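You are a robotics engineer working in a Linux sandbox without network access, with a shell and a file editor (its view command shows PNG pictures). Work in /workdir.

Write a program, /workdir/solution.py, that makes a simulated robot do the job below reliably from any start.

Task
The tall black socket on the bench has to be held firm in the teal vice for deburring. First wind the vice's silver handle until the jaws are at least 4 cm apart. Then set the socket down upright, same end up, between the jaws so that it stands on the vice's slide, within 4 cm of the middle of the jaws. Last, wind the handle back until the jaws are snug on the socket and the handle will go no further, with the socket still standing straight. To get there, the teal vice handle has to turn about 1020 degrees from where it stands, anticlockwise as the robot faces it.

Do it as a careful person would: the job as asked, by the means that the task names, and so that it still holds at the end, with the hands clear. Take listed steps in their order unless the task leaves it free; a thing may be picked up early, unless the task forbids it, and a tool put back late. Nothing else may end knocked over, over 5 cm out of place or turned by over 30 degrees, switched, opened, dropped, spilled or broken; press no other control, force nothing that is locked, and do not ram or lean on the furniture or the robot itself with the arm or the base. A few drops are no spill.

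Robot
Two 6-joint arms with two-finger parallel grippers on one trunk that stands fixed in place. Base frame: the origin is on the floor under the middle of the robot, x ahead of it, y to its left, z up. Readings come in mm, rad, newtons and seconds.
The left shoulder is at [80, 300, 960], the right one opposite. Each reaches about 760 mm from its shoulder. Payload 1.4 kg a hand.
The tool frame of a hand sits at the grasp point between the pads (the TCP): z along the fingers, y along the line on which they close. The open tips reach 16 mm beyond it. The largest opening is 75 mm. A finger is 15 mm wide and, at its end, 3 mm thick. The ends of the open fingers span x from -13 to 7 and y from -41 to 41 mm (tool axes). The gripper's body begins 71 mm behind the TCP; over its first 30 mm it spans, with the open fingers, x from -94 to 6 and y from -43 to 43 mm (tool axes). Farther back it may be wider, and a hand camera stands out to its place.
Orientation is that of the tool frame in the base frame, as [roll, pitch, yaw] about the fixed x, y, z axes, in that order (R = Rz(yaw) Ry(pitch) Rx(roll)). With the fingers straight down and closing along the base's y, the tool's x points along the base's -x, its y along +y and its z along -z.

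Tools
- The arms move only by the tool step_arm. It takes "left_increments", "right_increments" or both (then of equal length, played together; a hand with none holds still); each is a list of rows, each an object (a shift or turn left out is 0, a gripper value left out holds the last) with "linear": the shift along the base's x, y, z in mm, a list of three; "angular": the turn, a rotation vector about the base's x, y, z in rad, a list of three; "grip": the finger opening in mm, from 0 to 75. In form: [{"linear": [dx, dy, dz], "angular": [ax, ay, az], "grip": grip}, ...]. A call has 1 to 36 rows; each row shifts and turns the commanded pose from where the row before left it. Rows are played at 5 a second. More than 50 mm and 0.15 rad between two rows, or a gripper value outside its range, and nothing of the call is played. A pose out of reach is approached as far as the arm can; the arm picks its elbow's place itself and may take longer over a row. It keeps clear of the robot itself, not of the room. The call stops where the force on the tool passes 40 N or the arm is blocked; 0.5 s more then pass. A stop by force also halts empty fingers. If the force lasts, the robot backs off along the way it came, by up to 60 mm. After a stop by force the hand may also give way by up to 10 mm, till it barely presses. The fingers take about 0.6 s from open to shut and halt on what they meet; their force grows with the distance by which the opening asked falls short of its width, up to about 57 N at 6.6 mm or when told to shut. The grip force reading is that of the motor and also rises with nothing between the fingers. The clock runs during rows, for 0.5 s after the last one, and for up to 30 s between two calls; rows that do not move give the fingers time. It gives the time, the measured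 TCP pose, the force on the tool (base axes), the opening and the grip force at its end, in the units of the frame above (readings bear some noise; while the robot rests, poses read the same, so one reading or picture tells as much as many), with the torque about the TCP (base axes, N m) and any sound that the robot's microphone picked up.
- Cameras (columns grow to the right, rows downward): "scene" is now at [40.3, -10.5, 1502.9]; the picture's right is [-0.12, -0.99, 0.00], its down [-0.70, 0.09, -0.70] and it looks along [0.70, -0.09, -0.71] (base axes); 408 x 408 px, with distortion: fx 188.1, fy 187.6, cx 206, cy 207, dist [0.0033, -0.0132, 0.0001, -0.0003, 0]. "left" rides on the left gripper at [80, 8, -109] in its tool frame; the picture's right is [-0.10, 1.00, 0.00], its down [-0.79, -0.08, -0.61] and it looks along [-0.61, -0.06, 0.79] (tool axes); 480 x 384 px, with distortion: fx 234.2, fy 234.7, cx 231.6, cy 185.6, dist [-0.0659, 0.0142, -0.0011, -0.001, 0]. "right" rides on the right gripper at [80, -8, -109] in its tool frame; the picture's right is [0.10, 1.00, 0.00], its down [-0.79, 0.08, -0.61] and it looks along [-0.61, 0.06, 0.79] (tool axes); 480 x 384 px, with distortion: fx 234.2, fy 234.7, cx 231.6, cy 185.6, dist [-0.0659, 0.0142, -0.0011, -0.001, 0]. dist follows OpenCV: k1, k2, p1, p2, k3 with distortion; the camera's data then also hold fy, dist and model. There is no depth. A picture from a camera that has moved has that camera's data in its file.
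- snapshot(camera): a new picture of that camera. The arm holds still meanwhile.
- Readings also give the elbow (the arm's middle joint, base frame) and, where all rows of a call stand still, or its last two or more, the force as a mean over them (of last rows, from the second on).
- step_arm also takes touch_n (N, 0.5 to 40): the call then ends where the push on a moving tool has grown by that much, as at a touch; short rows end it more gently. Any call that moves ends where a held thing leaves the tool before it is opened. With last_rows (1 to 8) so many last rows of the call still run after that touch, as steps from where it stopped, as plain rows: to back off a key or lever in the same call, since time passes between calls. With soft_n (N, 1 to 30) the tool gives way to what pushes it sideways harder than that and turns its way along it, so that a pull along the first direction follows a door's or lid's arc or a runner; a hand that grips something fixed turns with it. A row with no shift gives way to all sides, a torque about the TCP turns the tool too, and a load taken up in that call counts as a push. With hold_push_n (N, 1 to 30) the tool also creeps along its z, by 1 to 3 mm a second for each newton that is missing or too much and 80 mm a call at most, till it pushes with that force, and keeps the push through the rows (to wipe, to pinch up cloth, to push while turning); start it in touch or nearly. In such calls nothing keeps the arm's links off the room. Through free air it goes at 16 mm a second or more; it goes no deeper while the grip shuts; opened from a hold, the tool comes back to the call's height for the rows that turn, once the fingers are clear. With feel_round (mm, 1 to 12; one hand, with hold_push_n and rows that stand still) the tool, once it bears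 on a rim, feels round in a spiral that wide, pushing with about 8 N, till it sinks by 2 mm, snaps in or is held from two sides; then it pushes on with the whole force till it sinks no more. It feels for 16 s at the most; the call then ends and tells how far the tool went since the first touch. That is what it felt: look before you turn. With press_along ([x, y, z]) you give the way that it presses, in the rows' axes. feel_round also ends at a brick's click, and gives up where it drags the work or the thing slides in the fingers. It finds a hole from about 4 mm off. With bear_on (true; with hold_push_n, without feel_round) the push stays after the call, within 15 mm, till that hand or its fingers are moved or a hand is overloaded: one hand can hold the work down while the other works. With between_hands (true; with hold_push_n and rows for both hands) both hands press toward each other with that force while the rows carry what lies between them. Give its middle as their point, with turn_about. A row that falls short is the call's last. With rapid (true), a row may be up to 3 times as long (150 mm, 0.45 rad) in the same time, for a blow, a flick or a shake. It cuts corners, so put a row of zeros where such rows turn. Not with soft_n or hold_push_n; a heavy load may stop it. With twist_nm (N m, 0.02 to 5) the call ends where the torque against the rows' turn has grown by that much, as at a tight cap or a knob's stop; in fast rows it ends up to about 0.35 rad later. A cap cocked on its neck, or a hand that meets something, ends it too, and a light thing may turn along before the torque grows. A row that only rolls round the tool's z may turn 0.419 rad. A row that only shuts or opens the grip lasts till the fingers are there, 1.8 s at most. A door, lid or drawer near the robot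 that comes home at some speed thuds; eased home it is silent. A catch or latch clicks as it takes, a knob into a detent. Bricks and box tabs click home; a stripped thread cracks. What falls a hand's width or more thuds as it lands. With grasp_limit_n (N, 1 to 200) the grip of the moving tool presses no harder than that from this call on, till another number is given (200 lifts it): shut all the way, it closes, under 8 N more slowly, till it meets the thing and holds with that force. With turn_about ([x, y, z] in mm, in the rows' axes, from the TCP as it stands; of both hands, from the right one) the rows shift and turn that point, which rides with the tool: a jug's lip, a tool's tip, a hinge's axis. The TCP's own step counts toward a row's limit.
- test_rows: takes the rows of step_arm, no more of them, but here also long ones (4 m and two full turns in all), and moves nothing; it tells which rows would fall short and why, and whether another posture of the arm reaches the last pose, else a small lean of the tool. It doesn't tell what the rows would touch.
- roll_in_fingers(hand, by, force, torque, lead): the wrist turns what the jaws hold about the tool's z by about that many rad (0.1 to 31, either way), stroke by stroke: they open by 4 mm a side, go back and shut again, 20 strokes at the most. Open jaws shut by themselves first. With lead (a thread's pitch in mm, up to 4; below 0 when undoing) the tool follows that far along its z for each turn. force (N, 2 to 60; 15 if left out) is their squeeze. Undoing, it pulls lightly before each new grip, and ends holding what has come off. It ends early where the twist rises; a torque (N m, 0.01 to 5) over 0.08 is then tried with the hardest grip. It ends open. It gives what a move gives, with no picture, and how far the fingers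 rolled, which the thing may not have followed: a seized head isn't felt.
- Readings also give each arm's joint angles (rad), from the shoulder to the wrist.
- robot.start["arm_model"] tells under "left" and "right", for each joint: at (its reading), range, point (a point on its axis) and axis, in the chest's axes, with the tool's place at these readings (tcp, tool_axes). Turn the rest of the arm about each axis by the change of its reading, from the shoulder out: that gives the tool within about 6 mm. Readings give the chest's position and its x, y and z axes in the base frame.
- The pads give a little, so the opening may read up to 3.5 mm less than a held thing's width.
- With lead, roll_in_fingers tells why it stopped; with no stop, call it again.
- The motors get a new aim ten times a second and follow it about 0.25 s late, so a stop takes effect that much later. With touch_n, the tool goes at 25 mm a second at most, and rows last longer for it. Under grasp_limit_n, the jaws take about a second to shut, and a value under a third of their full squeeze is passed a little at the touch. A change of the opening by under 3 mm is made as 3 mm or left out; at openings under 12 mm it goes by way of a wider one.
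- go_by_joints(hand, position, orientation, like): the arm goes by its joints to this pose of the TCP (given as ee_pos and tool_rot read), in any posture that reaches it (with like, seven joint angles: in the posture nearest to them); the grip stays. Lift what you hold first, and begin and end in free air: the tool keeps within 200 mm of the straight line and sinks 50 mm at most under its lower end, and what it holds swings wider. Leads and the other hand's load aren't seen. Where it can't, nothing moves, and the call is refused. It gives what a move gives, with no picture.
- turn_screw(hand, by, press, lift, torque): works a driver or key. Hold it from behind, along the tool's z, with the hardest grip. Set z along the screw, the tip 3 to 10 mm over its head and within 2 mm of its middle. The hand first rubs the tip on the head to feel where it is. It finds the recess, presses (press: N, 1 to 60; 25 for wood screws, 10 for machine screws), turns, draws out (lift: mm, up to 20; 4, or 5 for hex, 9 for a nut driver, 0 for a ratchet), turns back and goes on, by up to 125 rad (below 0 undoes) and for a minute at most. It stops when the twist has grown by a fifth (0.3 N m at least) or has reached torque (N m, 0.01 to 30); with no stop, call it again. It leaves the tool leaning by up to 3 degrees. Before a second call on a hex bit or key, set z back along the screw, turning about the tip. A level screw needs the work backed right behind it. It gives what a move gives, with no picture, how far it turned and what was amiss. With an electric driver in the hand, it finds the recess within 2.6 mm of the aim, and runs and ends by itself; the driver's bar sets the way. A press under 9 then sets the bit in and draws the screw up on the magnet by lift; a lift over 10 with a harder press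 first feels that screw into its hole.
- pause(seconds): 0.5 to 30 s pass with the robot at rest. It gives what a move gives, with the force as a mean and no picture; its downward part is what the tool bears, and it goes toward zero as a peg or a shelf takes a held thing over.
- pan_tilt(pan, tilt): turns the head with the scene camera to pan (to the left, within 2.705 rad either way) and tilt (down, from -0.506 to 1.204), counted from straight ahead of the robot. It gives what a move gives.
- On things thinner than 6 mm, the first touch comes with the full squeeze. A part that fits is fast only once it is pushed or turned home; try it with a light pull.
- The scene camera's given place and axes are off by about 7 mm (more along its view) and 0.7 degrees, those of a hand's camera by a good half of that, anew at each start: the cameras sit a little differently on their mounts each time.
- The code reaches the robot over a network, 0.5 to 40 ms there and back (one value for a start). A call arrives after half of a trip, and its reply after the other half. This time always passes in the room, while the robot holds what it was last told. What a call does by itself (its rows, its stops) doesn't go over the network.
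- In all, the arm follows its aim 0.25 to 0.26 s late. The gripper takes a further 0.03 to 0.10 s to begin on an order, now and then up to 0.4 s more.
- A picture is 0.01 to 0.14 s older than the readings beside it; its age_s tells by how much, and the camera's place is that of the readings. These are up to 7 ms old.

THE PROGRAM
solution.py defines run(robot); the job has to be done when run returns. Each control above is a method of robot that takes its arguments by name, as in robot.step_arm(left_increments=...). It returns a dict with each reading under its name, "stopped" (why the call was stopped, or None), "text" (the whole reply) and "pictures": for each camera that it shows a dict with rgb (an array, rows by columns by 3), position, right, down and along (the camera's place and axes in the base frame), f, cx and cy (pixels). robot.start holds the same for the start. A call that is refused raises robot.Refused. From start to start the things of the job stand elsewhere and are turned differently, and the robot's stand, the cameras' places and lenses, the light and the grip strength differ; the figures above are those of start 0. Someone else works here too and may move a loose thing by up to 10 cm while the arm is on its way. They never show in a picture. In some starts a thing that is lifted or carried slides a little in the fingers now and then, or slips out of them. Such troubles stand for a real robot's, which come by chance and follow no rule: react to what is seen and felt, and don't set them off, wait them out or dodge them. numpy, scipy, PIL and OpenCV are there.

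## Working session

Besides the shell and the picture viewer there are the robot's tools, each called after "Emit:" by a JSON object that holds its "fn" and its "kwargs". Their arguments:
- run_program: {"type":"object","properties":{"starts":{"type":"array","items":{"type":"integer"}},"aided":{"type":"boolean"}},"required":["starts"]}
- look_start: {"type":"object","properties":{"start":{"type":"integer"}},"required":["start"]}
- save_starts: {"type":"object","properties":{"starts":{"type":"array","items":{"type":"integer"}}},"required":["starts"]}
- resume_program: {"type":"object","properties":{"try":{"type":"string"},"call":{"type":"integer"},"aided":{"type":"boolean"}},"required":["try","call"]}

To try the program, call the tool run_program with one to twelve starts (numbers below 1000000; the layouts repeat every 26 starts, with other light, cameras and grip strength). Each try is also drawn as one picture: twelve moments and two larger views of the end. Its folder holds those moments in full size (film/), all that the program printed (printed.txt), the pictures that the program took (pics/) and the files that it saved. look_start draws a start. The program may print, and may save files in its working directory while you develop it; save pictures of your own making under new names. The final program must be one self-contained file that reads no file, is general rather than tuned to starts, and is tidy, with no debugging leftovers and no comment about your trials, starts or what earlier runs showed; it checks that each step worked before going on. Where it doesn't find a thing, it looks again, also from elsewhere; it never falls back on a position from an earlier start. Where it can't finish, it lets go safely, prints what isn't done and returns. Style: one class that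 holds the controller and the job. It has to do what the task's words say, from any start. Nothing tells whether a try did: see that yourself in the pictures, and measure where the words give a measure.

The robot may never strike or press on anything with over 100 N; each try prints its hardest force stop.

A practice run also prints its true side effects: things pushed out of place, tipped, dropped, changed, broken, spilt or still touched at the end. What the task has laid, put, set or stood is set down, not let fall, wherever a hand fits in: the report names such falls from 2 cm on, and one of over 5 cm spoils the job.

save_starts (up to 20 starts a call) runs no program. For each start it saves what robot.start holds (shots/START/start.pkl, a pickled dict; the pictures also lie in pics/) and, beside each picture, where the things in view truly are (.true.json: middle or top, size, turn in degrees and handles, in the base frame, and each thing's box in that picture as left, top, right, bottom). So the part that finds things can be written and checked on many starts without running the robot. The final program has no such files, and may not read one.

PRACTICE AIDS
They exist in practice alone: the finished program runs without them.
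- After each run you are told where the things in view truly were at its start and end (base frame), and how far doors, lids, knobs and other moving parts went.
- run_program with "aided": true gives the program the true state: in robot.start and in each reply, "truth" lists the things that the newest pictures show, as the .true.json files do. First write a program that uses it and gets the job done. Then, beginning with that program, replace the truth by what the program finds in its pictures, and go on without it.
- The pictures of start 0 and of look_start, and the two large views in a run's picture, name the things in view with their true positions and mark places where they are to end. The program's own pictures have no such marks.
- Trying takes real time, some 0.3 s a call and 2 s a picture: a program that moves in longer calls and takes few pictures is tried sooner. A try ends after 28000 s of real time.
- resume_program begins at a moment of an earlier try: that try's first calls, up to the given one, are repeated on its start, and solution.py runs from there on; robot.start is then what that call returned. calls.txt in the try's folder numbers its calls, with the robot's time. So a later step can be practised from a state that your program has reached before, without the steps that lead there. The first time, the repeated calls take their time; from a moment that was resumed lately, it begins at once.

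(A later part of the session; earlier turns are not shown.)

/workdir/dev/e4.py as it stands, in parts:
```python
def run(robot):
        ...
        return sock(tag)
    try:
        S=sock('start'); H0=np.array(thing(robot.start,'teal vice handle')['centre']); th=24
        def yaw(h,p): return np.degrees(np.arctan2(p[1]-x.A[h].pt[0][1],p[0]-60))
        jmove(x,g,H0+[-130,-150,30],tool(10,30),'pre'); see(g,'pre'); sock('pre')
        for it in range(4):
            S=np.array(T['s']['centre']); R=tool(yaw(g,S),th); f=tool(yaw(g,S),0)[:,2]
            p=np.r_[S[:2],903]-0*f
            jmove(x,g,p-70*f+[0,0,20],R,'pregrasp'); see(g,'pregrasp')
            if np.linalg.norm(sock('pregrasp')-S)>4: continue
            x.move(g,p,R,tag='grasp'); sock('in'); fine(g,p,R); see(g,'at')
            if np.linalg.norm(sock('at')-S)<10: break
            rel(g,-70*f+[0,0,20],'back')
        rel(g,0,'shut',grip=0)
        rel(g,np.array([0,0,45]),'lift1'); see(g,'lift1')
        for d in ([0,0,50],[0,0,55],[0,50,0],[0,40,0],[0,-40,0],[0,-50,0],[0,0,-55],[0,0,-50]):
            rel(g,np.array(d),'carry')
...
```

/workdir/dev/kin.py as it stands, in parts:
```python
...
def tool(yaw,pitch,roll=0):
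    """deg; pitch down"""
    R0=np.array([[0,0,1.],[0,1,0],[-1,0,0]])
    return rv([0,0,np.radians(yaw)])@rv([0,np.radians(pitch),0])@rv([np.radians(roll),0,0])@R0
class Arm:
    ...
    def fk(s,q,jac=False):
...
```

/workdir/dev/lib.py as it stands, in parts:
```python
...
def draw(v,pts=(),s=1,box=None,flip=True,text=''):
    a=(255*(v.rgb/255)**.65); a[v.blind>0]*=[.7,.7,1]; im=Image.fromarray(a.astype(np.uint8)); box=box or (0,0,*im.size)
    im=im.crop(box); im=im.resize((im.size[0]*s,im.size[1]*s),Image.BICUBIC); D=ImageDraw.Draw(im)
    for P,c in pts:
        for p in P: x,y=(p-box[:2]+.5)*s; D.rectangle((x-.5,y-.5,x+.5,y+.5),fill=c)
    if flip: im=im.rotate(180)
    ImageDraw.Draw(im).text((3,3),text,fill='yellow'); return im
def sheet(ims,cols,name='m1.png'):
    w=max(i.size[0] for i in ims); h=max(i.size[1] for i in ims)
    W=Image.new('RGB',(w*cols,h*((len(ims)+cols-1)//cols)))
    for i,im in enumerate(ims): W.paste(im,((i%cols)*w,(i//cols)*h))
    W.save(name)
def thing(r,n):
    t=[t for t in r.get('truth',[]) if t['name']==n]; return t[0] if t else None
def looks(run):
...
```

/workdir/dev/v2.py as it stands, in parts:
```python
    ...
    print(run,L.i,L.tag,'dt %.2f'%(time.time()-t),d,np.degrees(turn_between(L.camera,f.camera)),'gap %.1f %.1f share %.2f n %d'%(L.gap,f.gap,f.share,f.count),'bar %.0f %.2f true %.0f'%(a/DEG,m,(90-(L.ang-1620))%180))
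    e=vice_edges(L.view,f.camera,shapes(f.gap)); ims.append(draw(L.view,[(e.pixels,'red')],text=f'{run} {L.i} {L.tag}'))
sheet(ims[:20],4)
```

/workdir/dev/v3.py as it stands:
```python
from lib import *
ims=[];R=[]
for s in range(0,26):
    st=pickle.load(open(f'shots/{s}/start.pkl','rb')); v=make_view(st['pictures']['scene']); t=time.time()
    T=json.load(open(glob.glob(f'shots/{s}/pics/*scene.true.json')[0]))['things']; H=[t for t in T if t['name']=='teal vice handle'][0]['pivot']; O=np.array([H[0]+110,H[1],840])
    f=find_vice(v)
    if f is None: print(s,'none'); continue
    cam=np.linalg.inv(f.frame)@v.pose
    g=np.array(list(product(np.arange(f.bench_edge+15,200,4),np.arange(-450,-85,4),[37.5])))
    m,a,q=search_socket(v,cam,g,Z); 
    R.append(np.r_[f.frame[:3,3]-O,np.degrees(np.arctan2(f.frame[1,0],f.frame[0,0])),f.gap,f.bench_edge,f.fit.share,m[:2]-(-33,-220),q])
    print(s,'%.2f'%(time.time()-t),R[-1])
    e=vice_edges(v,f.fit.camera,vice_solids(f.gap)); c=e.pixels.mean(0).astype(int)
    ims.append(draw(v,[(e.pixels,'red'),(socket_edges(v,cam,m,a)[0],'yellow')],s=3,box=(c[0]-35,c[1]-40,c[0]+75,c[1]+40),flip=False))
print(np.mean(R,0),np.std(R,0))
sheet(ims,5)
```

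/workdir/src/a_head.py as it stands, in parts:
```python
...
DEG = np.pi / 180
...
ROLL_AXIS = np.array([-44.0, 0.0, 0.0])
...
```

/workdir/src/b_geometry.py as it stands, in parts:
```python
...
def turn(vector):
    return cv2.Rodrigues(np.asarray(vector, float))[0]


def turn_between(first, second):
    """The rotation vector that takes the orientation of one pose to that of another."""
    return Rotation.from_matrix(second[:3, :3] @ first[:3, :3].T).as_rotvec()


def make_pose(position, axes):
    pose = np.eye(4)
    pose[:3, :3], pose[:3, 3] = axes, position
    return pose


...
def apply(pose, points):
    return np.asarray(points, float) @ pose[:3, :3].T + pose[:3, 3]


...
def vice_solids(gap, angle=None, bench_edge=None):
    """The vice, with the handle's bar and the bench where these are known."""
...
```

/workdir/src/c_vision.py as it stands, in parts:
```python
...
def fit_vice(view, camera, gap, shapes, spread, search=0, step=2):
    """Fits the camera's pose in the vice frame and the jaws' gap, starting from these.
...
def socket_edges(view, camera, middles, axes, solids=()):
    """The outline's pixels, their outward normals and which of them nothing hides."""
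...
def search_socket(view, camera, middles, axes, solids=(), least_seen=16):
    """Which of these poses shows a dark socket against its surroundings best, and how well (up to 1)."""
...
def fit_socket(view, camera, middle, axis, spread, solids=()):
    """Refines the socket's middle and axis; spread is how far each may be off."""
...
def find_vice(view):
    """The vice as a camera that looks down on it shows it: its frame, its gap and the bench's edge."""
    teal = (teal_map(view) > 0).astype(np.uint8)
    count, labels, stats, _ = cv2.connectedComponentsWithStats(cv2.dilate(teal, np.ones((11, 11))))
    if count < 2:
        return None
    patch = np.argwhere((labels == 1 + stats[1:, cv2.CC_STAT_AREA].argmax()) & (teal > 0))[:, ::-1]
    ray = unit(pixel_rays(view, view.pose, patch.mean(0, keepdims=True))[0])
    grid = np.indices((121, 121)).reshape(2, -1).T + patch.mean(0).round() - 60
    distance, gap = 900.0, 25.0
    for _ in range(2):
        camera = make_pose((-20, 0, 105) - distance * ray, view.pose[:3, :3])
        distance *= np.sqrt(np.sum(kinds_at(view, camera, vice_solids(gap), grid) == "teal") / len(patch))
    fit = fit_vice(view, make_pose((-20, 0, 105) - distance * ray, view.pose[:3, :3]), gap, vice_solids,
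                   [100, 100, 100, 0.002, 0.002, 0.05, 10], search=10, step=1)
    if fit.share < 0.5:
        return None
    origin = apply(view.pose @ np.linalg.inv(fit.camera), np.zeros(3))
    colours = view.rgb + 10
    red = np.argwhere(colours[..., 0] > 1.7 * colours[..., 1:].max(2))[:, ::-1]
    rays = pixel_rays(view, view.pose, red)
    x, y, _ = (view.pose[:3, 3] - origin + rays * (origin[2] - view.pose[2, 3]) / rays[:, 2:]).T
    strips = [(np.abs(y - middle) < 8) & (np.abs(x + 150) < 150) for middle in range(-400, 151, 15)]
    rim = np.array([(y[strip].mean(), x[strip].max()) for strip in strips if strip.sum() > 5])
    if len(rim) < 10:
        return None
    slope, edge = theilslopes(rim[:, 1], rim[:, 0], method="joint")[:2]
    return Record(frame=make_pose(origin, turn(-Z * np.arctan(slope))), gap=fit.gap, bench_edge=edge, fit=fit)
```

View /workdir/m1.png

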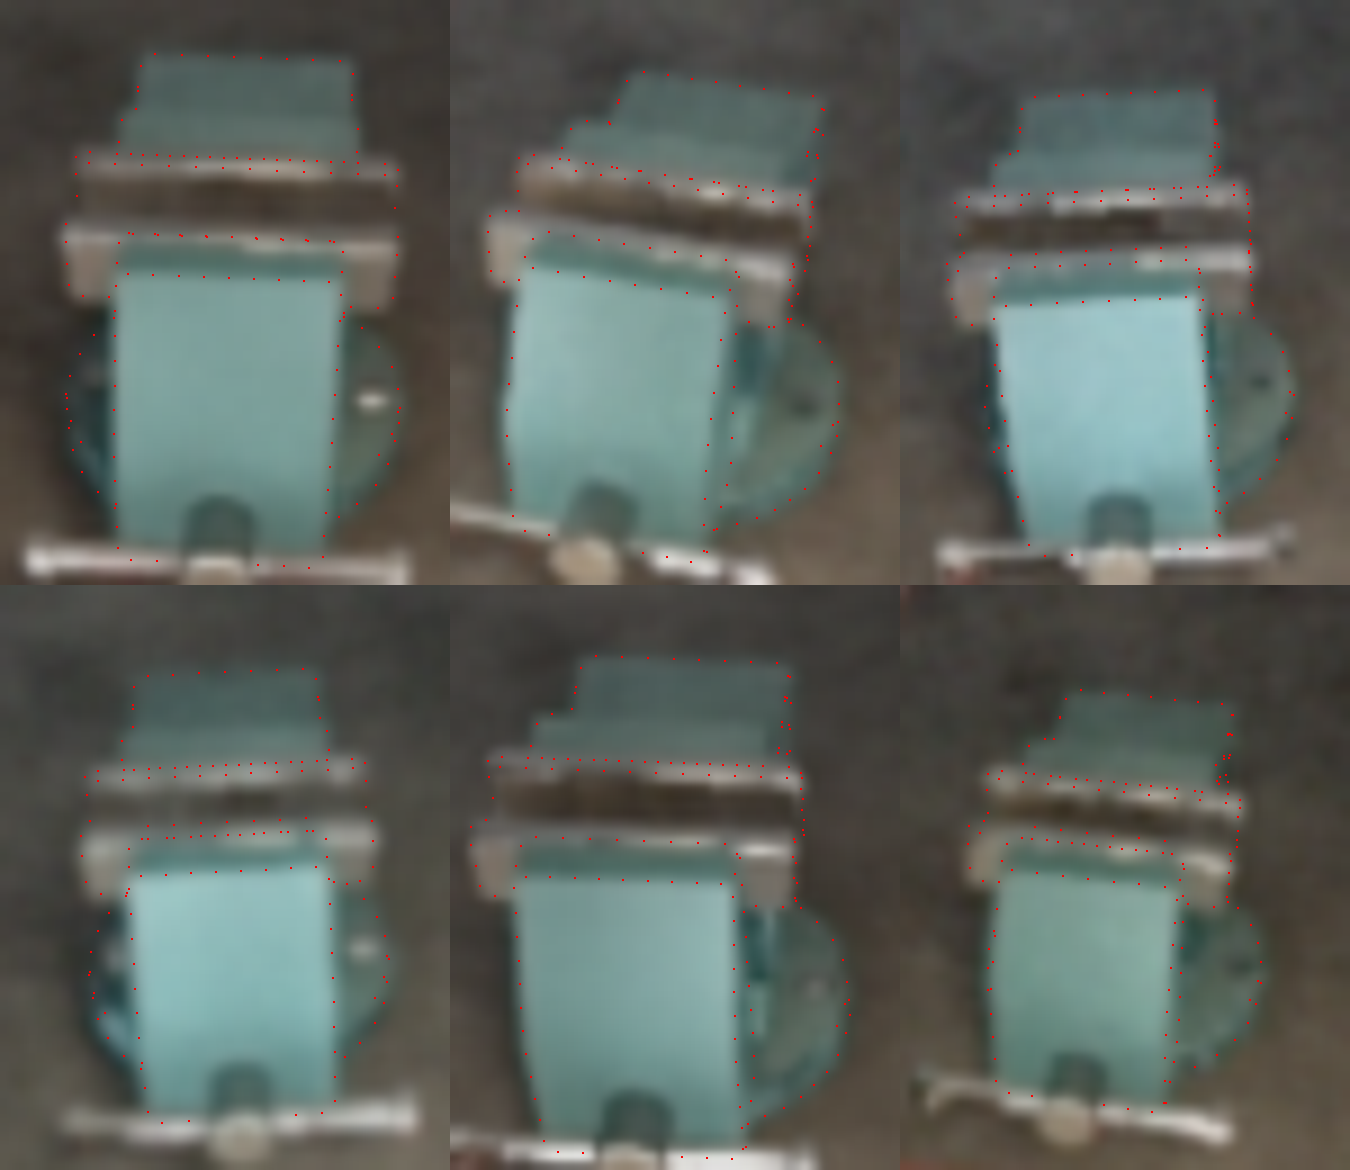

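```bash
cd /workdir && sed -i 's/distance, gap = 900.0, 25.0/distance, gap = 900.0, WIDE_GAP - OPENING_TURN * GAP_PER_RAD/; s/\[100, 100, 100, 0.002, 0.002, 0.05, 10\]/[100, 100, 100, 0.002, 0.002, 0.05, 0.3]/' src/c_vision.py && sed -i 's/^OPENING_TURN, LEAST_GAP = .*/OPENING_TURN, WIDE_GAP = 1020 * DEG, 44.0/' src/a_head.py && python3 dev/v3.py | tail -1
cat > dev/v5.py <<'E'
from lib import *
ims=[]
for run in sys.argv[1:]:
  corr=None
  for L in looks(run):
    if L.c=='scene': continue
    shapes=lambda g: vice_solids(g,None,-110); t=time.time()
    if L.tag=='pre':
        f=fit_vice(L.view,L.camera,L.gap,shapes,[12,12,12,.04,.04,.04,2],search=60)
        tl=f.camera@np.linalg.inv(L.mount); corr=(apply(tl,ROLL_AXIS)-apply(L.tool,ROLL_AXIS),turn_between(L.tool,tl))
    R=turn(corr[1])@L.tool[:3,:3]; tool=make_pose(apply(L.tool,ROLL_AXIS)+corr[0]-R@ROLL_AXIS,R); cam=tool@L.mount
    if L.tag in('pre','pregrasp','at'):
        st=(4,4,4) if L.tag!='at' else (3,3,3)
        g=np.array(list(product(*[np.arange(-r,r+1,s) for r,s in zip((60,60,16) if L.tag!='at' else (24,24,15),st)])))+L.S+(1,1,.5)
        m,a,q=search_socket(L.view,cam,g,Z,least_seen=16 if L.tag!='at' else 12)
        f=fit_socket(L.view,cam,m,a,[8,8,8,.03,.03,.03])
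    elif L.tag in('lift1','end'):
        g=apply(tool,(0,0,0))-Z*28+np.array(list(product(np.arange(-15,16,3),np.arange(-9,10,3),np.arange(-15,16,3))))
        A=[turn(tool[:3,1]*k*DEG)@Z for k in(-16,-8,0,8)]
        m,a,q=search_socket(L.view,cam,np.tile(g,(4,1)),np.repeat(A,len(g),0),least_seen=12)
        f=fit_socket(L.view,cam,m,a,[8,8,8,.1,.1,.1])
    else: continue
    I=np.linalg.inv(tool)
    print(run,L.i,L.tag,'dt %.2f'%(time.time()-t),'q %.2f share %.2f'%(q,f.share),f.middle-L.S,np.degrees(f.axis[:2]),L.tilt,'in tool',apply(I,f.middle+f.axis*37.5),np.degrees(np.arcsin(I[:3,:3]@f.axis))[1:])
    p,n,s=socket_edges(L.view,cam,f.middle,f.axis)
    ims.append(draw(L.view,[(p[s],'red')],box=(120,30,360,300),text=f'{run} {L.i} {L.tag}'))
sheet(ims,10)
E
python3 dev/v5.py 008_start{0,1,3,4,5,6,7,8,9,10,11,12}
```

```text
[   3.46    2.01    1.1    -0.22   26.29 -104.8     0.76    2.13   -0.15    0.87] [10.82  6.64  8.64  0.56  2.26  3.1   0.04  3.67  2.54  0.03]
008_start0 1 pre dt 0.28 q 0.81 share 0.94 [ 8.04 -1.74 -0.83] [-3.97  0.77] 0 in tool [ -77.74 -110.07  188.19] [  2.35 -34.21]
008_start0 3 pregrasp dt 0.08 q 0.78 share 0.84 [ 3.24  0.48 -0.48] [1.37 0.28] 0 in tool [-21.53  -4.66  80.9 ] [  1.09 -22.83]
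008_start0 7 at dt 0.05 q 0.94 share 0.88 [1.   1.25 0.62] [0.19 0.01] 0 in tool [-10.51   0.64   2.2 ] [  1.22 -23.63]
008_start0 10 lift1 dt 0.08 q 0.93 share 0.60 [-2.63  0.28  1.12] [4.29 0.82] 5 in tool [-7.45  0.64 -1.42] [  1.1  -24.04]
008_start0 19 end dt 0.06 q 0.92 share 0.88 [-0.21  2.19  1.04] [ 0.61 -0.87] 4 in tool [-7.34  0.32 -0.65] [  0.53 -28.3 ]
008_start1 1 pre dt 0.28 q 0.91 share 0.97 [12.13 -1.42 -1.05] [-5.9   1.11] 0 in tool [ -81.97 -102.52  186.89] [  2.18 -36.76]
008_start1 3 pregrasp dt 0.08 q 0.91 share 0.94 [ 4.64 -0.45  2.96] [0.55 0.55] 0 in tool [-27.3    0.94  73.84] [  1.07 -23.9 ]
008_start1 6 at dt 0.05 q 0.90 share 1.00 [ 4.07 -1.27  3.58] [-1.62  0.33] 0 in tool [-14.84  -2.2   -3.78] [  1.04 -25.63]
008_start1 9 lift1 dt 0.08 q 0.96 share 0.68 [ 0.56 -0.7   3.45] [-0.9  0.1] 5 in tool [-10.33   0.71  -9.33] [  0.42 -29.42]
008_start1 18 end dt 0.04 q 0.91 share 1.00 [4.05 0.19 3.59] [ 0.54 -0.28] 5 in tool [-13.78   0.2   -5.61] [  0.22 -28.37]
008_start3 1 pre dt 0.31 q 0.82 share 0.97 [ 9.14 -1.7  -0.3 ] [-4.79  0.89] 0 in tool [ -79.59 -101.38  185.14] [  1.09 -36.32]
008_start3 3 pregrasp dt 0.08 q 0.93 share 0.94 [ 3.86 -2.7   2.63] [0.94 1.21] 0 in tool [-29.93   1.72  71.33] [  0.87 -24.94]
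008_start3 6 at dt 0.05 q 0.84 share 0.97 [ 2.42 -2.39  4.12] [-0.28  1.19] 0 in tool [-16.67  -0.25  -6.29] [  0.88 -25.62]
008_start3 9 lift1 dt 0.07 q 0.92 share 0.68 [-1.28 -2.98  4.42] [2.96 0.48] 6 in tool [-12.27  -1.03 -11.95] [ -0.33 -28.73]
008_start3 18 end dt 0.05 q 0.90 share 0.91 [ 3.47 -2.14  4.18] [-0.67 -0.23] 3 in tool [-12.82   0.15  -9.64] [ -0.38 -31.51]
008_start4 1 pre dt 0.29 q 0.82 share 0.96 [ 4.43 -0.85 -1.15] [-2.93  0.67] 0 in tool [-103.99  -93.41  168.13] [  1.36 -38.27]
008_start4 3 pregrasp dt 0.07 q 0.85 share 0.88 [ 1.27 -6.93  1.52] [0.48 1.45] 0 in tool [-40.79   2.42  60.48] [  1.93 -28.32]
008_start4 7 at dt 0.05 q 0.92 share 0.94 [ 0.47 -6.07  3.12] [-0.3   1.26] 0 in tool [-25.66   0.8  -16.25] [  1.58 -28.93]
008_start4 10 lift1 dt 0.08 q 0.63 share 0.84 [-2.93 -7.22  2.58] [0.99 0.94] 5 in tool [-19.67  -0.25 -21.89] [  1.28 -32.09]
008_start4 19 end dt 0.05 q 0.56 share 0.29 [  2.72  -6.13 -22.05] [-13.9   -0.99] 6 in tool [  3.77   0.02 -11.13] [  1.11 -48.24]
008_start5 1 pre dt 0.28 q 0.81 share 0.94 [ 7.15 -1.21 -2.28] [-4.99  0.13] 0 in tool [ -74.01 -106.74  177.71] [ -4.57 -36.66]
008_start5 3 pregrasp dt 0.07 q 0.87 share 0.88 [ 2.22 -0.46 -1.87] [0.95 1.02] 0 in tool [-23.93   2.56  69.58] [ -4.5  -24.67]
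008_start5 7 at dt 0.05 q 0.82 share 0.97 [ 1.44 -1.42  0.04] [0.61 0.95] 0 in tool [-17.85   1.01  -7.  ] [ -4.33 -25.56]
008_start5 10 lift1 dt 0.07 q 0.86 share 0.82 [ 1.88 -1.63  1.34] [0.46 3.54] 6 in tool [-14.03  -0.44 -11.07] [ -1.64 -29.77]
008_start5 19 end dt 0.04 q 0.84 share 0.95 [ 2.22 -1.21  0.04] [0.32 4.2 ] 6 in tool [-14.35  -0.2  -10.76] [ -1.3 -29.7]
008_start6 1 pre dt 0.30 q 0.84 share 0.94 [ 9.35 -2.23 -1.94] [-7.73  0.96] 0 in tool [ -49.48 -110.69  207.11] [  2.14 -34.32]
008_start6 3 pregrasp dt 0.08 q 0.77 share 0.84 [2.99 3.37 0.62] [ 2.94 -0.64] 0 in tool [-7.91 -4.37 93.81] [ -0.37 -18.19]
008_start6 6 at dt 0.05 q 0.91 share 0.94 [1.51 2.57 1.66] [ 0.14 -1.14] 0 in tool [ 2.62 -6.   14.52] [ -1.15 -20.12]
008_start6 9 lift1 dt 0.09 q 0.68 share 0.67 [-9.13 -0.2   2.77] [-15.29  -4.35] 6 in tool [14.05 -4.04 -6.35] [ -1.82 -42.01]
008_start6 18 end dt 0.07 q 0.66 share 0.85 [-1.25  3.91  3.74] [1.16 2.14] 6 in tool [ 3.27  0.66 10.6 ] [  2.24 -24.78]
008_start7 1 pre dt 0.28 q 0.83 share 0.91 [ 8.3  -1.36 -1.82] [-6.25  0.76] 0 in tool [ -75.46 -106.15  187.82] [  1.41 -36.83]
008_start7 3 pregrasp dt 0.07 q 0.92 share 0.91 [ 2.49 -0.22  1.  ] [0.63 0.47] 0 in tool [-26.57  -0.27  76.32] [  0.34 -23.78]
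008_start7 7 at dt 0.06 q 0.93 share 0.91 [ 1.3  -0.72  1.67] [-0.59  0.01] 0 in tool [-13.74  -0.85  -1.52] [  0.12 -24.57]
008_start7 10 lift1 dt 0.09 q 0.94 share 0.64 [-3.38 -0.51  1.63] [4.24 1.61] 7 in tool [-10.05   0.3   -6.26] [  0.38 -25.66]
008_start7 19 end dt 0.04 q 0.88 share 0.95 [0.74 0.01 2.14] [1.28 0.95] 6 in tool [-12.63   0.08  -4.56] [  0.39 -28.02]
008_start8 1 pre dt 0.29 q 0.81 share 0.94 [ 8.24 -1.62 -1.42] [-4.88  0.72] 0 in tool [ -63.1  -116.26  193.85] [  4.25 -32.86]
008_start8 3 pregrasp dt 0.08 q 0.80 share 0.94 [ 2.74  4.17 -0.76] [ 1.95 -0.56] 0 in tool [-9.92 -2.86 87.05] [  1.98 -20.07]
008_start8 7 at dt 0.05 q 0.94 share 0.97 [2.03 5.17 1.35] [ 0.46 -0.74] 0 in tool [-4.1   0.91  9.02] [  2.15 -21.33]
008_start8 10 lift1 dt 0.10 q 0.86 share 0.65 [-1.7   3.72  1.74] [4.27 0.37] 4 in tool [-1.94  0.57  5.73] [  2.41 -22.58]
008_start8 19 end dt 0.05 q 0.91 share 1.00 [0.4  6.31 2.66] [ 2.06 -1.16] 5 in tool [-3.27 -0.13  6.21] [  1.3  -25.35]
008_start9 1 pre dt 0.30 q 0.85 share 0.97 [ 9.77 -1.07 -2.  ] [-5.94  0.34] 0 in tool [-77.54 -97.03 184.05] [ -3.05 -37.84]
008_start9 3 pregrasp dt 0.07 q 0.94 share 0.91 [ 5.56 -3.92  2.23] [0.33 1.25] 0 in tool [-34.28   2.24  68.33] [ -2.67 -25.55]
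008_start9 6 at dt 0.05 q 0.89 share 0.97 [ 3.85 -4.5   2.4 ] [-1.16  1.  ] 0 in tool [-17.46  -1.38  -6.5 ] [ -2.95 -26.45]
008_start9 9 lift1 dt 0.09 q 0.97 share 0.68 [-0.74 -4.74  2.9 ] [-4.92  2.08] 7 in tool [-10.62   0.42 -17.05] [ -1.06 -36.3 ]
008_start9 18 end dt 0.05 q 0.93 share 1.00 [ 3.81 -2.56  2.96] [0.61 2.58] 6 in tool [-16.75  -0.29  -9.16] [ -1.55 -29.78]
008_start10 1 pre dt 0.29 q 0.84 share 0.97 [ 7.78 -0.59 -1.63] [-4.92  0.44] 0 in tool [-89.97 -97.11 171.37] [ -3.8  -39.28]
008_start10 3 pregrasp dt 0.08 q 0.93 share 0.84 [ 5.16 -6.2   3.08] [0.56 2.02] 0 in tool [-43.97   1.76  62.68] [ -2.82 -27.36]
008_start10 6 at dt 0.05 q 0.81 share 0.97 [ 2.72 -6.93  3.53] [-0.71  1.67] 0 in tool [-26.58  -0.78 -14.61] [ -2.92 -28.75]
008_start10 9 lift1 dt 0.09 q 0.49 share 0.67 [-1.72 -7.91  4.48] [-7.73  1.75] 6 in tool [-18.67   0.2  -25.94] [ -0.76 -40.91]
008_start10 18 end dt 0.04 q 0.32 share 0.32 [  3.71  -6.67 -27.93] [0.89 3.64] 5 in tool [1.12 0.32 0.16] [ -1.17 -31.55]
008_start11 1 pre dt 0.30 q 0.81 share 0.91 [ 8.23 -2.16 -1.74] [-3.56  0.38] 0 in tool [ -75.84 -110.79  193.63] [  4.62 -32.86]
008_start11 3 pregrasp dt 0.08 q 0.92 share 0.88 [ 2.74  4.91 -1.14] [1.93 0.02] 0 in tool [-17.81  -0.57  84.58] [  3.74 -20.83]
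008_start11 6 at dt 0.06 q 0.86 share 0.91 [ 1.12  5.07 -0.19] [ 0.01 -0.7 ] 0 in tool [-6.33 -2.57  6.47] [  3.36 -22.3 ]
008_start11 9 lift1 dt 0.08 q 0.93 share 0.62 [-4.78  4.    0.54] [4.46 1.39] 7 in tool [-2.15  1.75  0.82] [  3.49 -23.5 ]
008_start11 18 end dt 0.07 q 0.89 share 0.92 [-0.64  5.97  1.1 ] [ 3.3  -1.26] 7 in tool [-4.9   0.65  3.29] [  1.71 -25.37]
008_start12 1 pre dt 0.29 q 0.85 share 0.94 [ 7.23 -1.98 -1.26] [-5.48  0.66] 0 in tool [ -79.27 -104.87  191.1 ] [  2.83 -35.27]
008_start12 3 pregrasp dt 0.08 q 0.94 share 0.91 [ 2.09 -0.4   1.29] [0.24 0.42] 0 in tool [-20.69   2.97  80.28] [  2.19 -23.  ]
008_start12 7 at dt 0.05 q 0.90 share 0.97 [-0.15  1.52  1.62] [-1.42  0.02] 0 in tool [-12.03  -0.73  -1.38] [  1.72 -24.41]
008_start12 10 lift1 dt 0.10 q 0.95 share 0.64 [-5.1   1.23  1.11] [-0.27  1.48] 5 in tool [-6.95  1.64 -8.02] [  2.61 -27.96]
008_start12 19 end dt 0.05 q 0.91 share 0.96 [0.16 1.09 1.7 ] [1.99 0.1 ] 5 in tool [-11.34   0.37  -3.  ] [  0.89 -26.33]
```

View /workdir/m1.png

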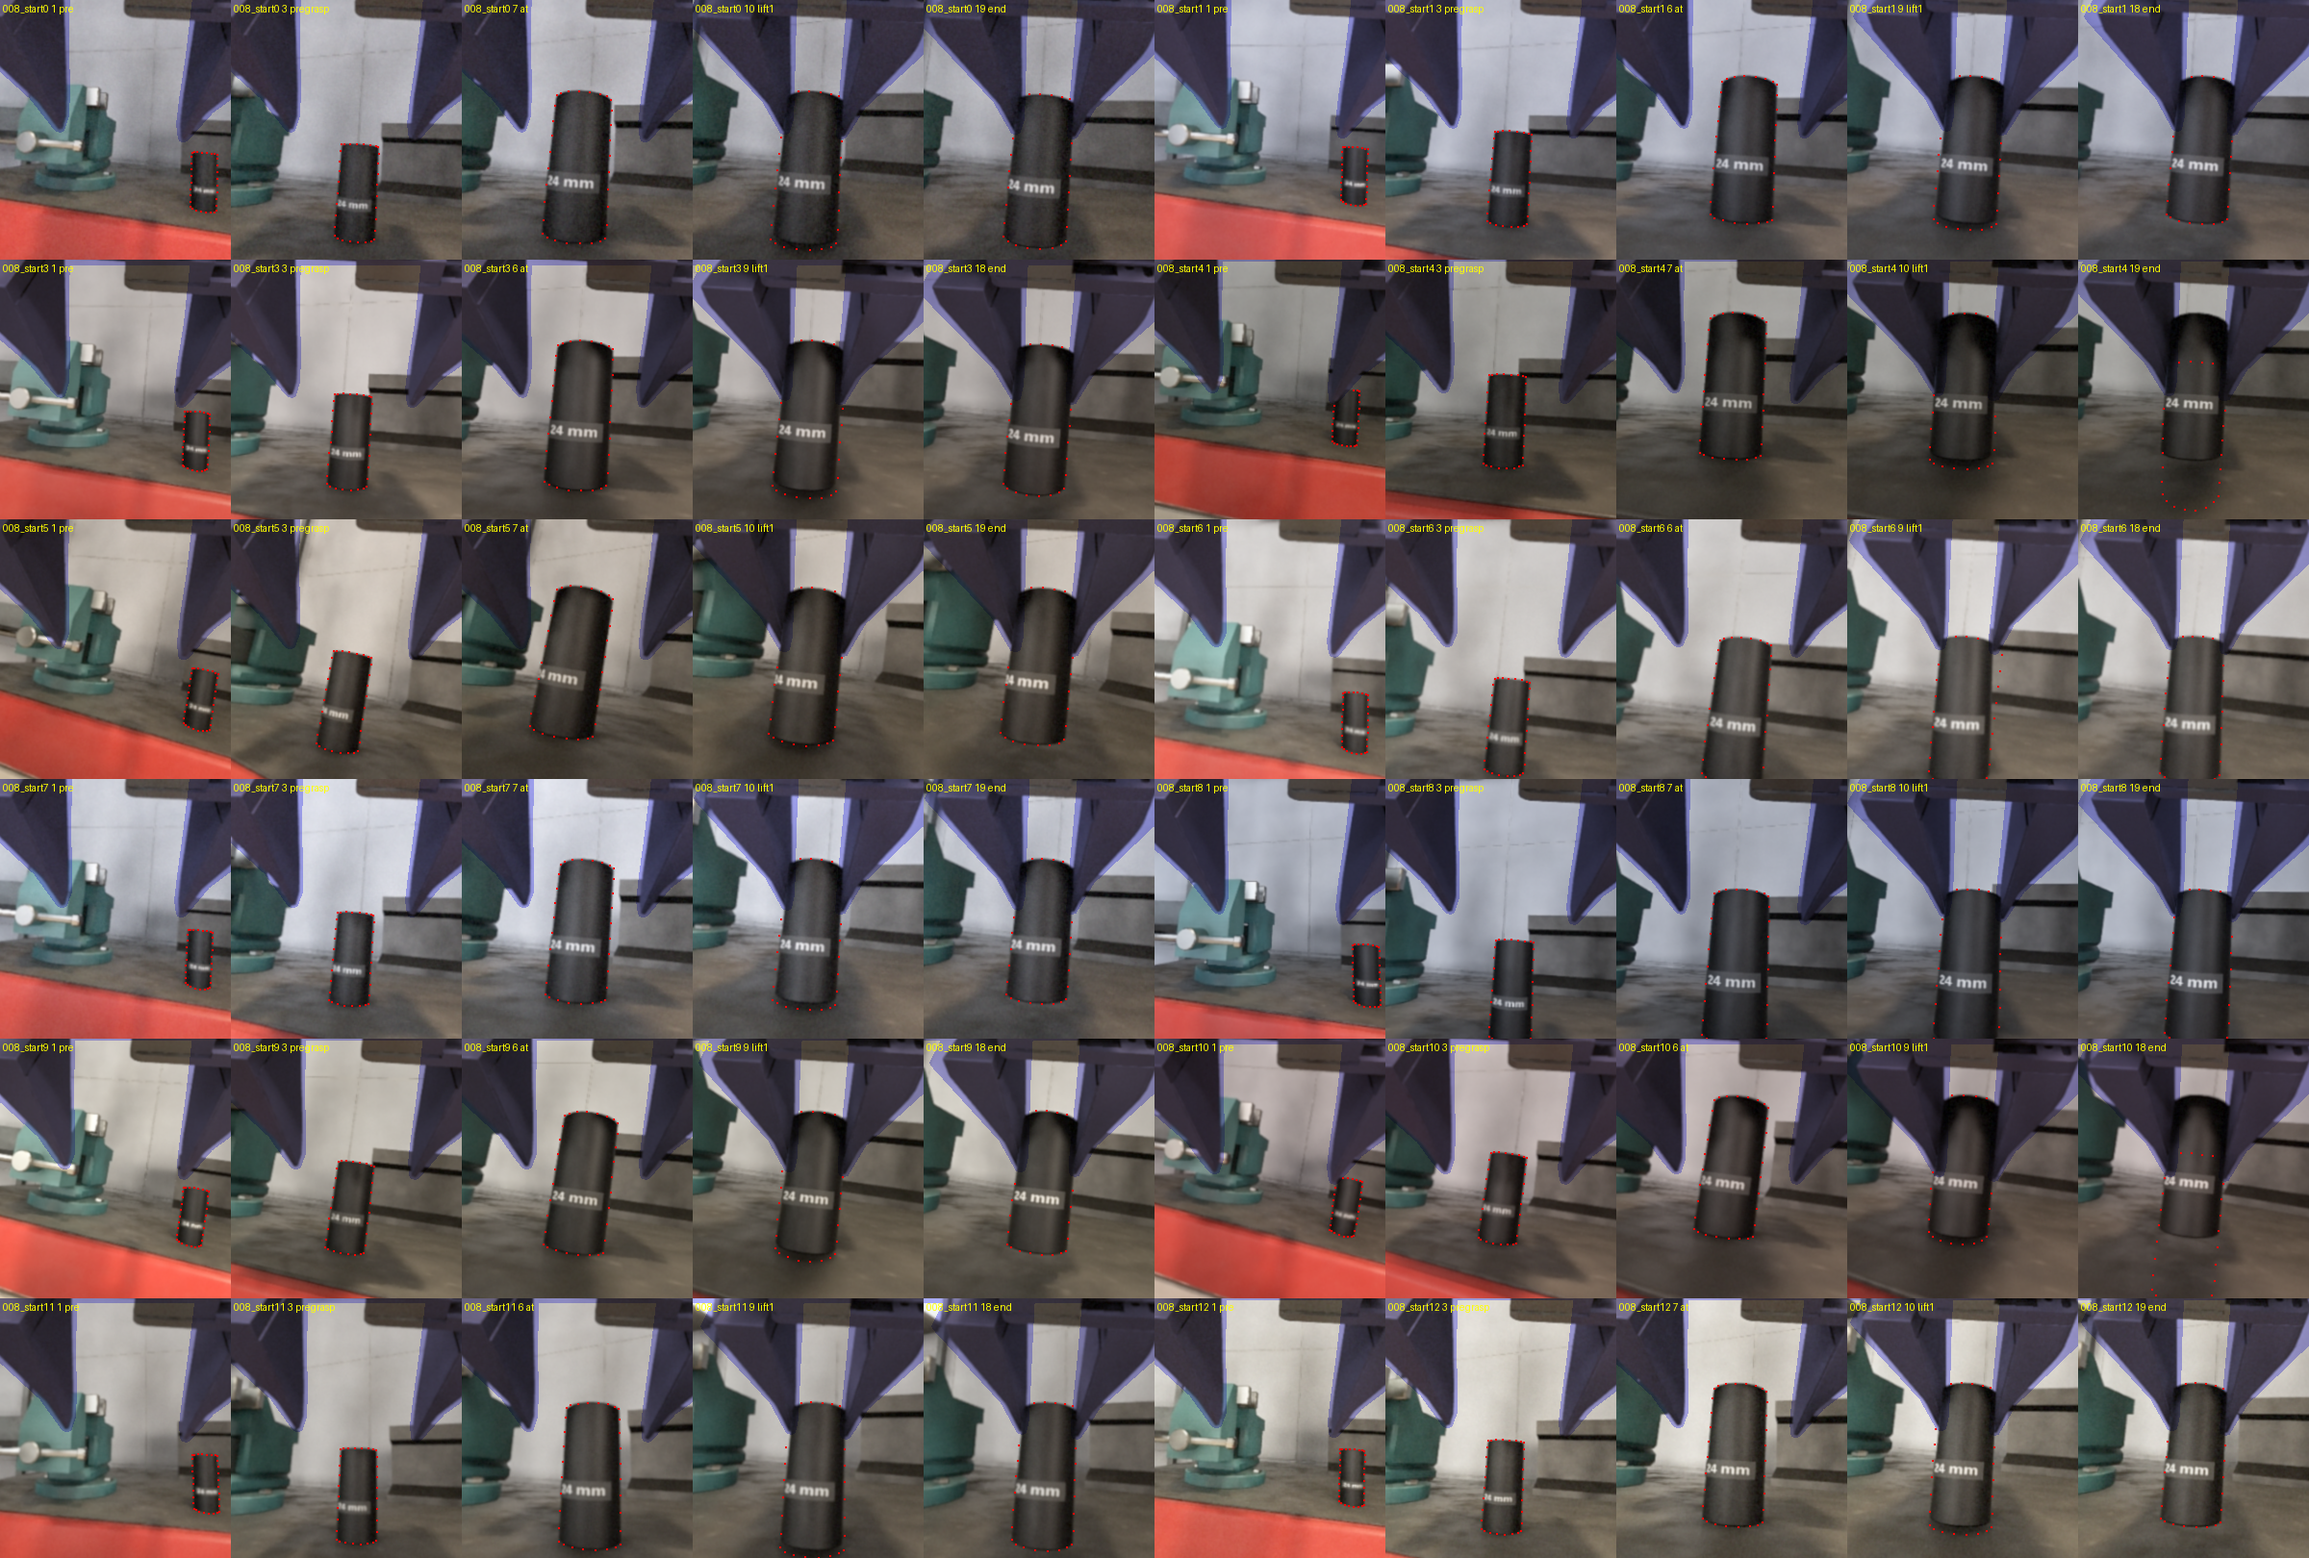

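```bash
cd /workdir && cat > dev/v6.py <<'E'
from lib import *
exec(open('dev/kin.py').read())
seen=set(); worst=0
for p in sorted(glob.glob('runs/*/log.pkl')):
    try: start,log=pickle.load(open(p,'rb'))
    except Exception as e: print(p,e); continue
    A={h:Arm(start,h) for h in SIDES}
    for name,tag,k,r,cmd in log:
        key=(r.get('stopped'),tuple(sorted(set(r)-set(start)-{'truth'})))
        if key not in seen: seen.add(key); print(p,name,key,'|',[l for l in r['text'].split('\n') if not l.startswith(('left_','right_','chest','head','time'))][:6])
        if 'right_ee_pos' in r:
            pp,RR=A['right'].fk(np.array(r['right_joint angles'])[J]); worst=max(worst,np.linalg.norm(pp-r['right_ee_pos']))
print(worst)
start,log=pickle.load(open('runs/007_start2/log.pkl','rb'))
for i,(name,tag,k,r,cmd) in enumerate(log):
    if i>120 and name=='step_arm': print(i,tag,r['right_grip_width'],r['right_grip_force'],r['right_joint angles'][6],r['right_wrist_torque'],r['right_contact_force'],thing(r,'teal vice handle') and thing(r,'teal vice handle')['now'],r['stopped'])
a=A['left']
for q in ([.5,0,1.7,1.3,1.57,0],[-.5,-.1,1.7,1.3,1.57,0],[-.5,-.2,1.9,1.0,1.57,0]): print(a.fk(np.array(q)))
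E
python3 dev/v6.py; cat runs/007_start2/printed.txt | tail -5 | cut -c1-400; ls runs/007_start2
```

```text
runs/004_start2/log.pkl step_arm (None, ('left_mean force', "right joints allow a turn about the tool's z of", 'right_mean force')) | ["right joints allow a turn about the tool's z of: [2.094, -2.094]"]
runs/004_start2/log.pkl snapshot (None, ('taken',)) | ['taken']
runs/004_start2/log.pkl step_arm (None, ('right hand out of reach, approached as far as the arm can', "right joints allow a turn about the tool's z of")) | ['right hand out of reach, approached as far as the arm can: row 6 (row 6: joint 4 at its end (1 is at the shoulder); short by 17.0 mm and 0.0 rad)', "right joints allow a turn about the tool's z of: [2.094, -2.094]"]
runs/004_start2/log.pkl step_arm (None, ('left hand out of reach, approached as far as the arm can', "left joints allow a turn about the tool's z of")) | ['left hand out of reach, approached as far as the arm can: row 6 (row 6: joint 4 at its end (1 is at the shoulder); short by 16.0 mm and 0.0 rad)', "left joints allow a turn about the tool's z of: [2.094, -2.094]"]
runs/004_start2/log.pkl step_arm (None, ("left joints allow a turn about the tool's z of", 'left_mean force', 'right_mean force')) | ["left joints allow a turn about the tool's z of: [1.92, -2.269]"]
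runs/005_start2/log.pkl step_arm ('stopped in row 7 (right hand): the arm was blocked; the commanded pose is now the measured one', ('left_mean force', "right joints allow a turn about the tool's z of", 'right_mean force', 'stopped in row 7 (right hand)', 'stops so far')) | ["right joints allow a turn about the tool's z of: [0.0, -0.524]", 'stops so far: 1', 'stopped in row 7 (right hand): the arm was blocked; the commanded pose is now the measured one']
runs/005_start2/log.pkl step_arm (None, ("left joints allow a turn about the tool's z of", 'left_mean force', 'right_mean force', 'stops so far')) | ["left joints allow a turn about the tool's z of: [2.094, -2.269]", 'stops so far: 1']
runs/007_start2/log.pkl step_arm ('stopped in row 4 (right hand): the force on the tool passed its limit at 41 N (the readings are from after the stop); the commanded pose is now the measured one', ('left_mean force', "right joints allow a turn about the tool's z of", 'right_mean force', 'stopped in row 4 (right hand)', 'stops so far')) | ["right joints allow a turn about the tool's z of: [0.349, -3.665]", 'stops so far: 1, the hardest at 41 N', 'stopped in row 4 (right hand): the force on the tool passed its limit at 41 N (the readings are from after the stop); the commanded pose is now the measured one']
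runs/007_start2/log.pkl step_arm (None, ('left_mean force', "right joints allow a turn about the tool's z of", 'right_mean force', 'stops so far')) | ["right joints allow a turn about the tool's z of: [0.349, -3.665]", 'stops so far: 1, the hardest at 41 N']
runs/007_start2/log.pkl step_arm (None, ('right hand out of reach, approached as far as the arm can', "right joints allow a turn about the tool's z of", 'stops so far')) | ['right hand out of reach, approached as far as the arm can: row 8 (row 8: joint 4 at its end (1 is at the shoulder); short by 4.0 mm and 0.052 rad)', "right joints allow a turn about the tool's z of: [0.175, -2.618]", 'stops so far: 1, the hardest at 41 N']
runs/007_start2/log.pkl step_arm (None, ("right joints allow a turn about the tool's z of", 'stops so far')) | ["right joints allow a turn about the tool's z of: [1.047, -0.349]", 'stops so far: 1, the hardest at 41 N']
runs/007_start2/log.pkl step_arm ('stopped in row 9 (right hand): the torque grew by the amount asked; the commanded pose is now the measured one', ("right joints allow a turn about the tool's z of", 'stopped in row 9 (right hand)', 'stops so far')) | ["right joints allow a turn about the tool's z of: [2.269, -1.047]", 'stops so far: 1, the hardest at 41 N', 'stopped in row 9 (right hand): the torque grew by the amount asked; the commanded pose is now the measured one']
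1.6152417392166105
121 stand 40.0 0.1 0.686 [-0.04, 0.06, -0.05] [-0.5, -0.4, 1.8] 2174.2 None
123 in 40.0 0.0 0.705 [0.02, -0.06, -0.06] [-3.3, -2.6, 2.8] 2174.2 None
124 shut 27.3 51.6 0.709 [0.04, 0.27, -0.26] [-3.0, -1.5, 1.8] 2174.2 None
125 arc 31.0 52.1 2.07 [-0.36, 1.06, 0.83] [-13.7, -15.9, 13.8] 2093.3 None
127 open 40.9 4.8 2.079 [-0.12, -0.04, -0.09] [-7.2, -8.5, 9.0] 2092.8 None
128 out 39.7 0.0 2.054 [0.19, -0.06, -0.09] [-1.2, -0.3, 4.0] 2092.8 None
129 stand 39.7 0.0 -1.651 [-0.08, 0.11, 0.0] [-1.6, -2.1, 1.7] 2092.8 None
130 stand 39.7 0.2 -1.909 [-0.03, 0.02, -0.03] [1.2, 3.9, -3.0] 2092.8 None
132 in 39.7 0.0 -1.894 [0.04, -0.03, -0.03] [-2.8, -2.9, 3.6] 2092.8 None
133 shut 0.0 40.0 -1.892 [-0.07, 0.11, 0.03] [-3.1, -1.5, 0.6] 2091.2 None
134 arc 0.0 40.1 -1.012 [-0.2, 0.1, -0.1] [-1.0, -1.7, 1.7] 2089.3 stopped in row 9 (right hand): the torque grew by the amount asked; the commanded pose is now the measured one
136 open 39.1 0.1 -1.031 [-0.07, -0.18, 0.29] [-8.2, -7.9, 6.1] 2089.4 None
137 out 40.0 0.2 -1.023 [-0.08, 0.06, 0.0] [0.6, 0.9, -1.3] 2089.5 None
(array([ 289.01,  174.72, 1007.97]), array([[-0.87,  0.48,  0.12],
       [ 0.47,  0.88, -0.07],
       [-0.14, -0.  , -0.99]]))
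(array([ 283.91,  422.14, 1031.79]), array([[-0.85, -0.48,  0.21],
       [-0.47,  0.88,  0.11],
       [-0.24, -0.  , -0.97]]))
(array([ 306.81,  434.65, 1010.77]), array([[-0.79, -0.48,  0.38],
       [-0.43,  0.88,  0.2 ],
       [-0.43, -0.  , -0.9 ]]))
stops so far: 1, the hardest at 41 N
stopped in row 9 (right hand): the torque grew by the amount asked; the commanded pose is now the measured one
open right t 265.0 p [509.7  33.6 856.2] dp [-3.  -8.3 14.8] dR [ 3.27 -2.1  -3.82] q [ 0.94  1.24  1.45 -1.36  2.77 -1.03] F [-8.2, -7.9, 6.1] T [-0.07, -0.18, 0.29] g 39.1 0.1 None
out right t 266.4 p [469.9  48.  839.3] dp [ 3.2  6.1 -2.1] dR [ 1.44 -0.48  0.94] q [ 1.02  1.22  1.58 -1.42  2.76 -1.02] F [0.6, 0.9, -1.3] T [-0.08, 0.06, 0.0] g 40.0 0.2 None
   see right done [([625.0, 67.0, 974.0], 0)] [2089.5]
calls.txt
film
film.png
log.pkl
pics
printed.txt
solution.py
```

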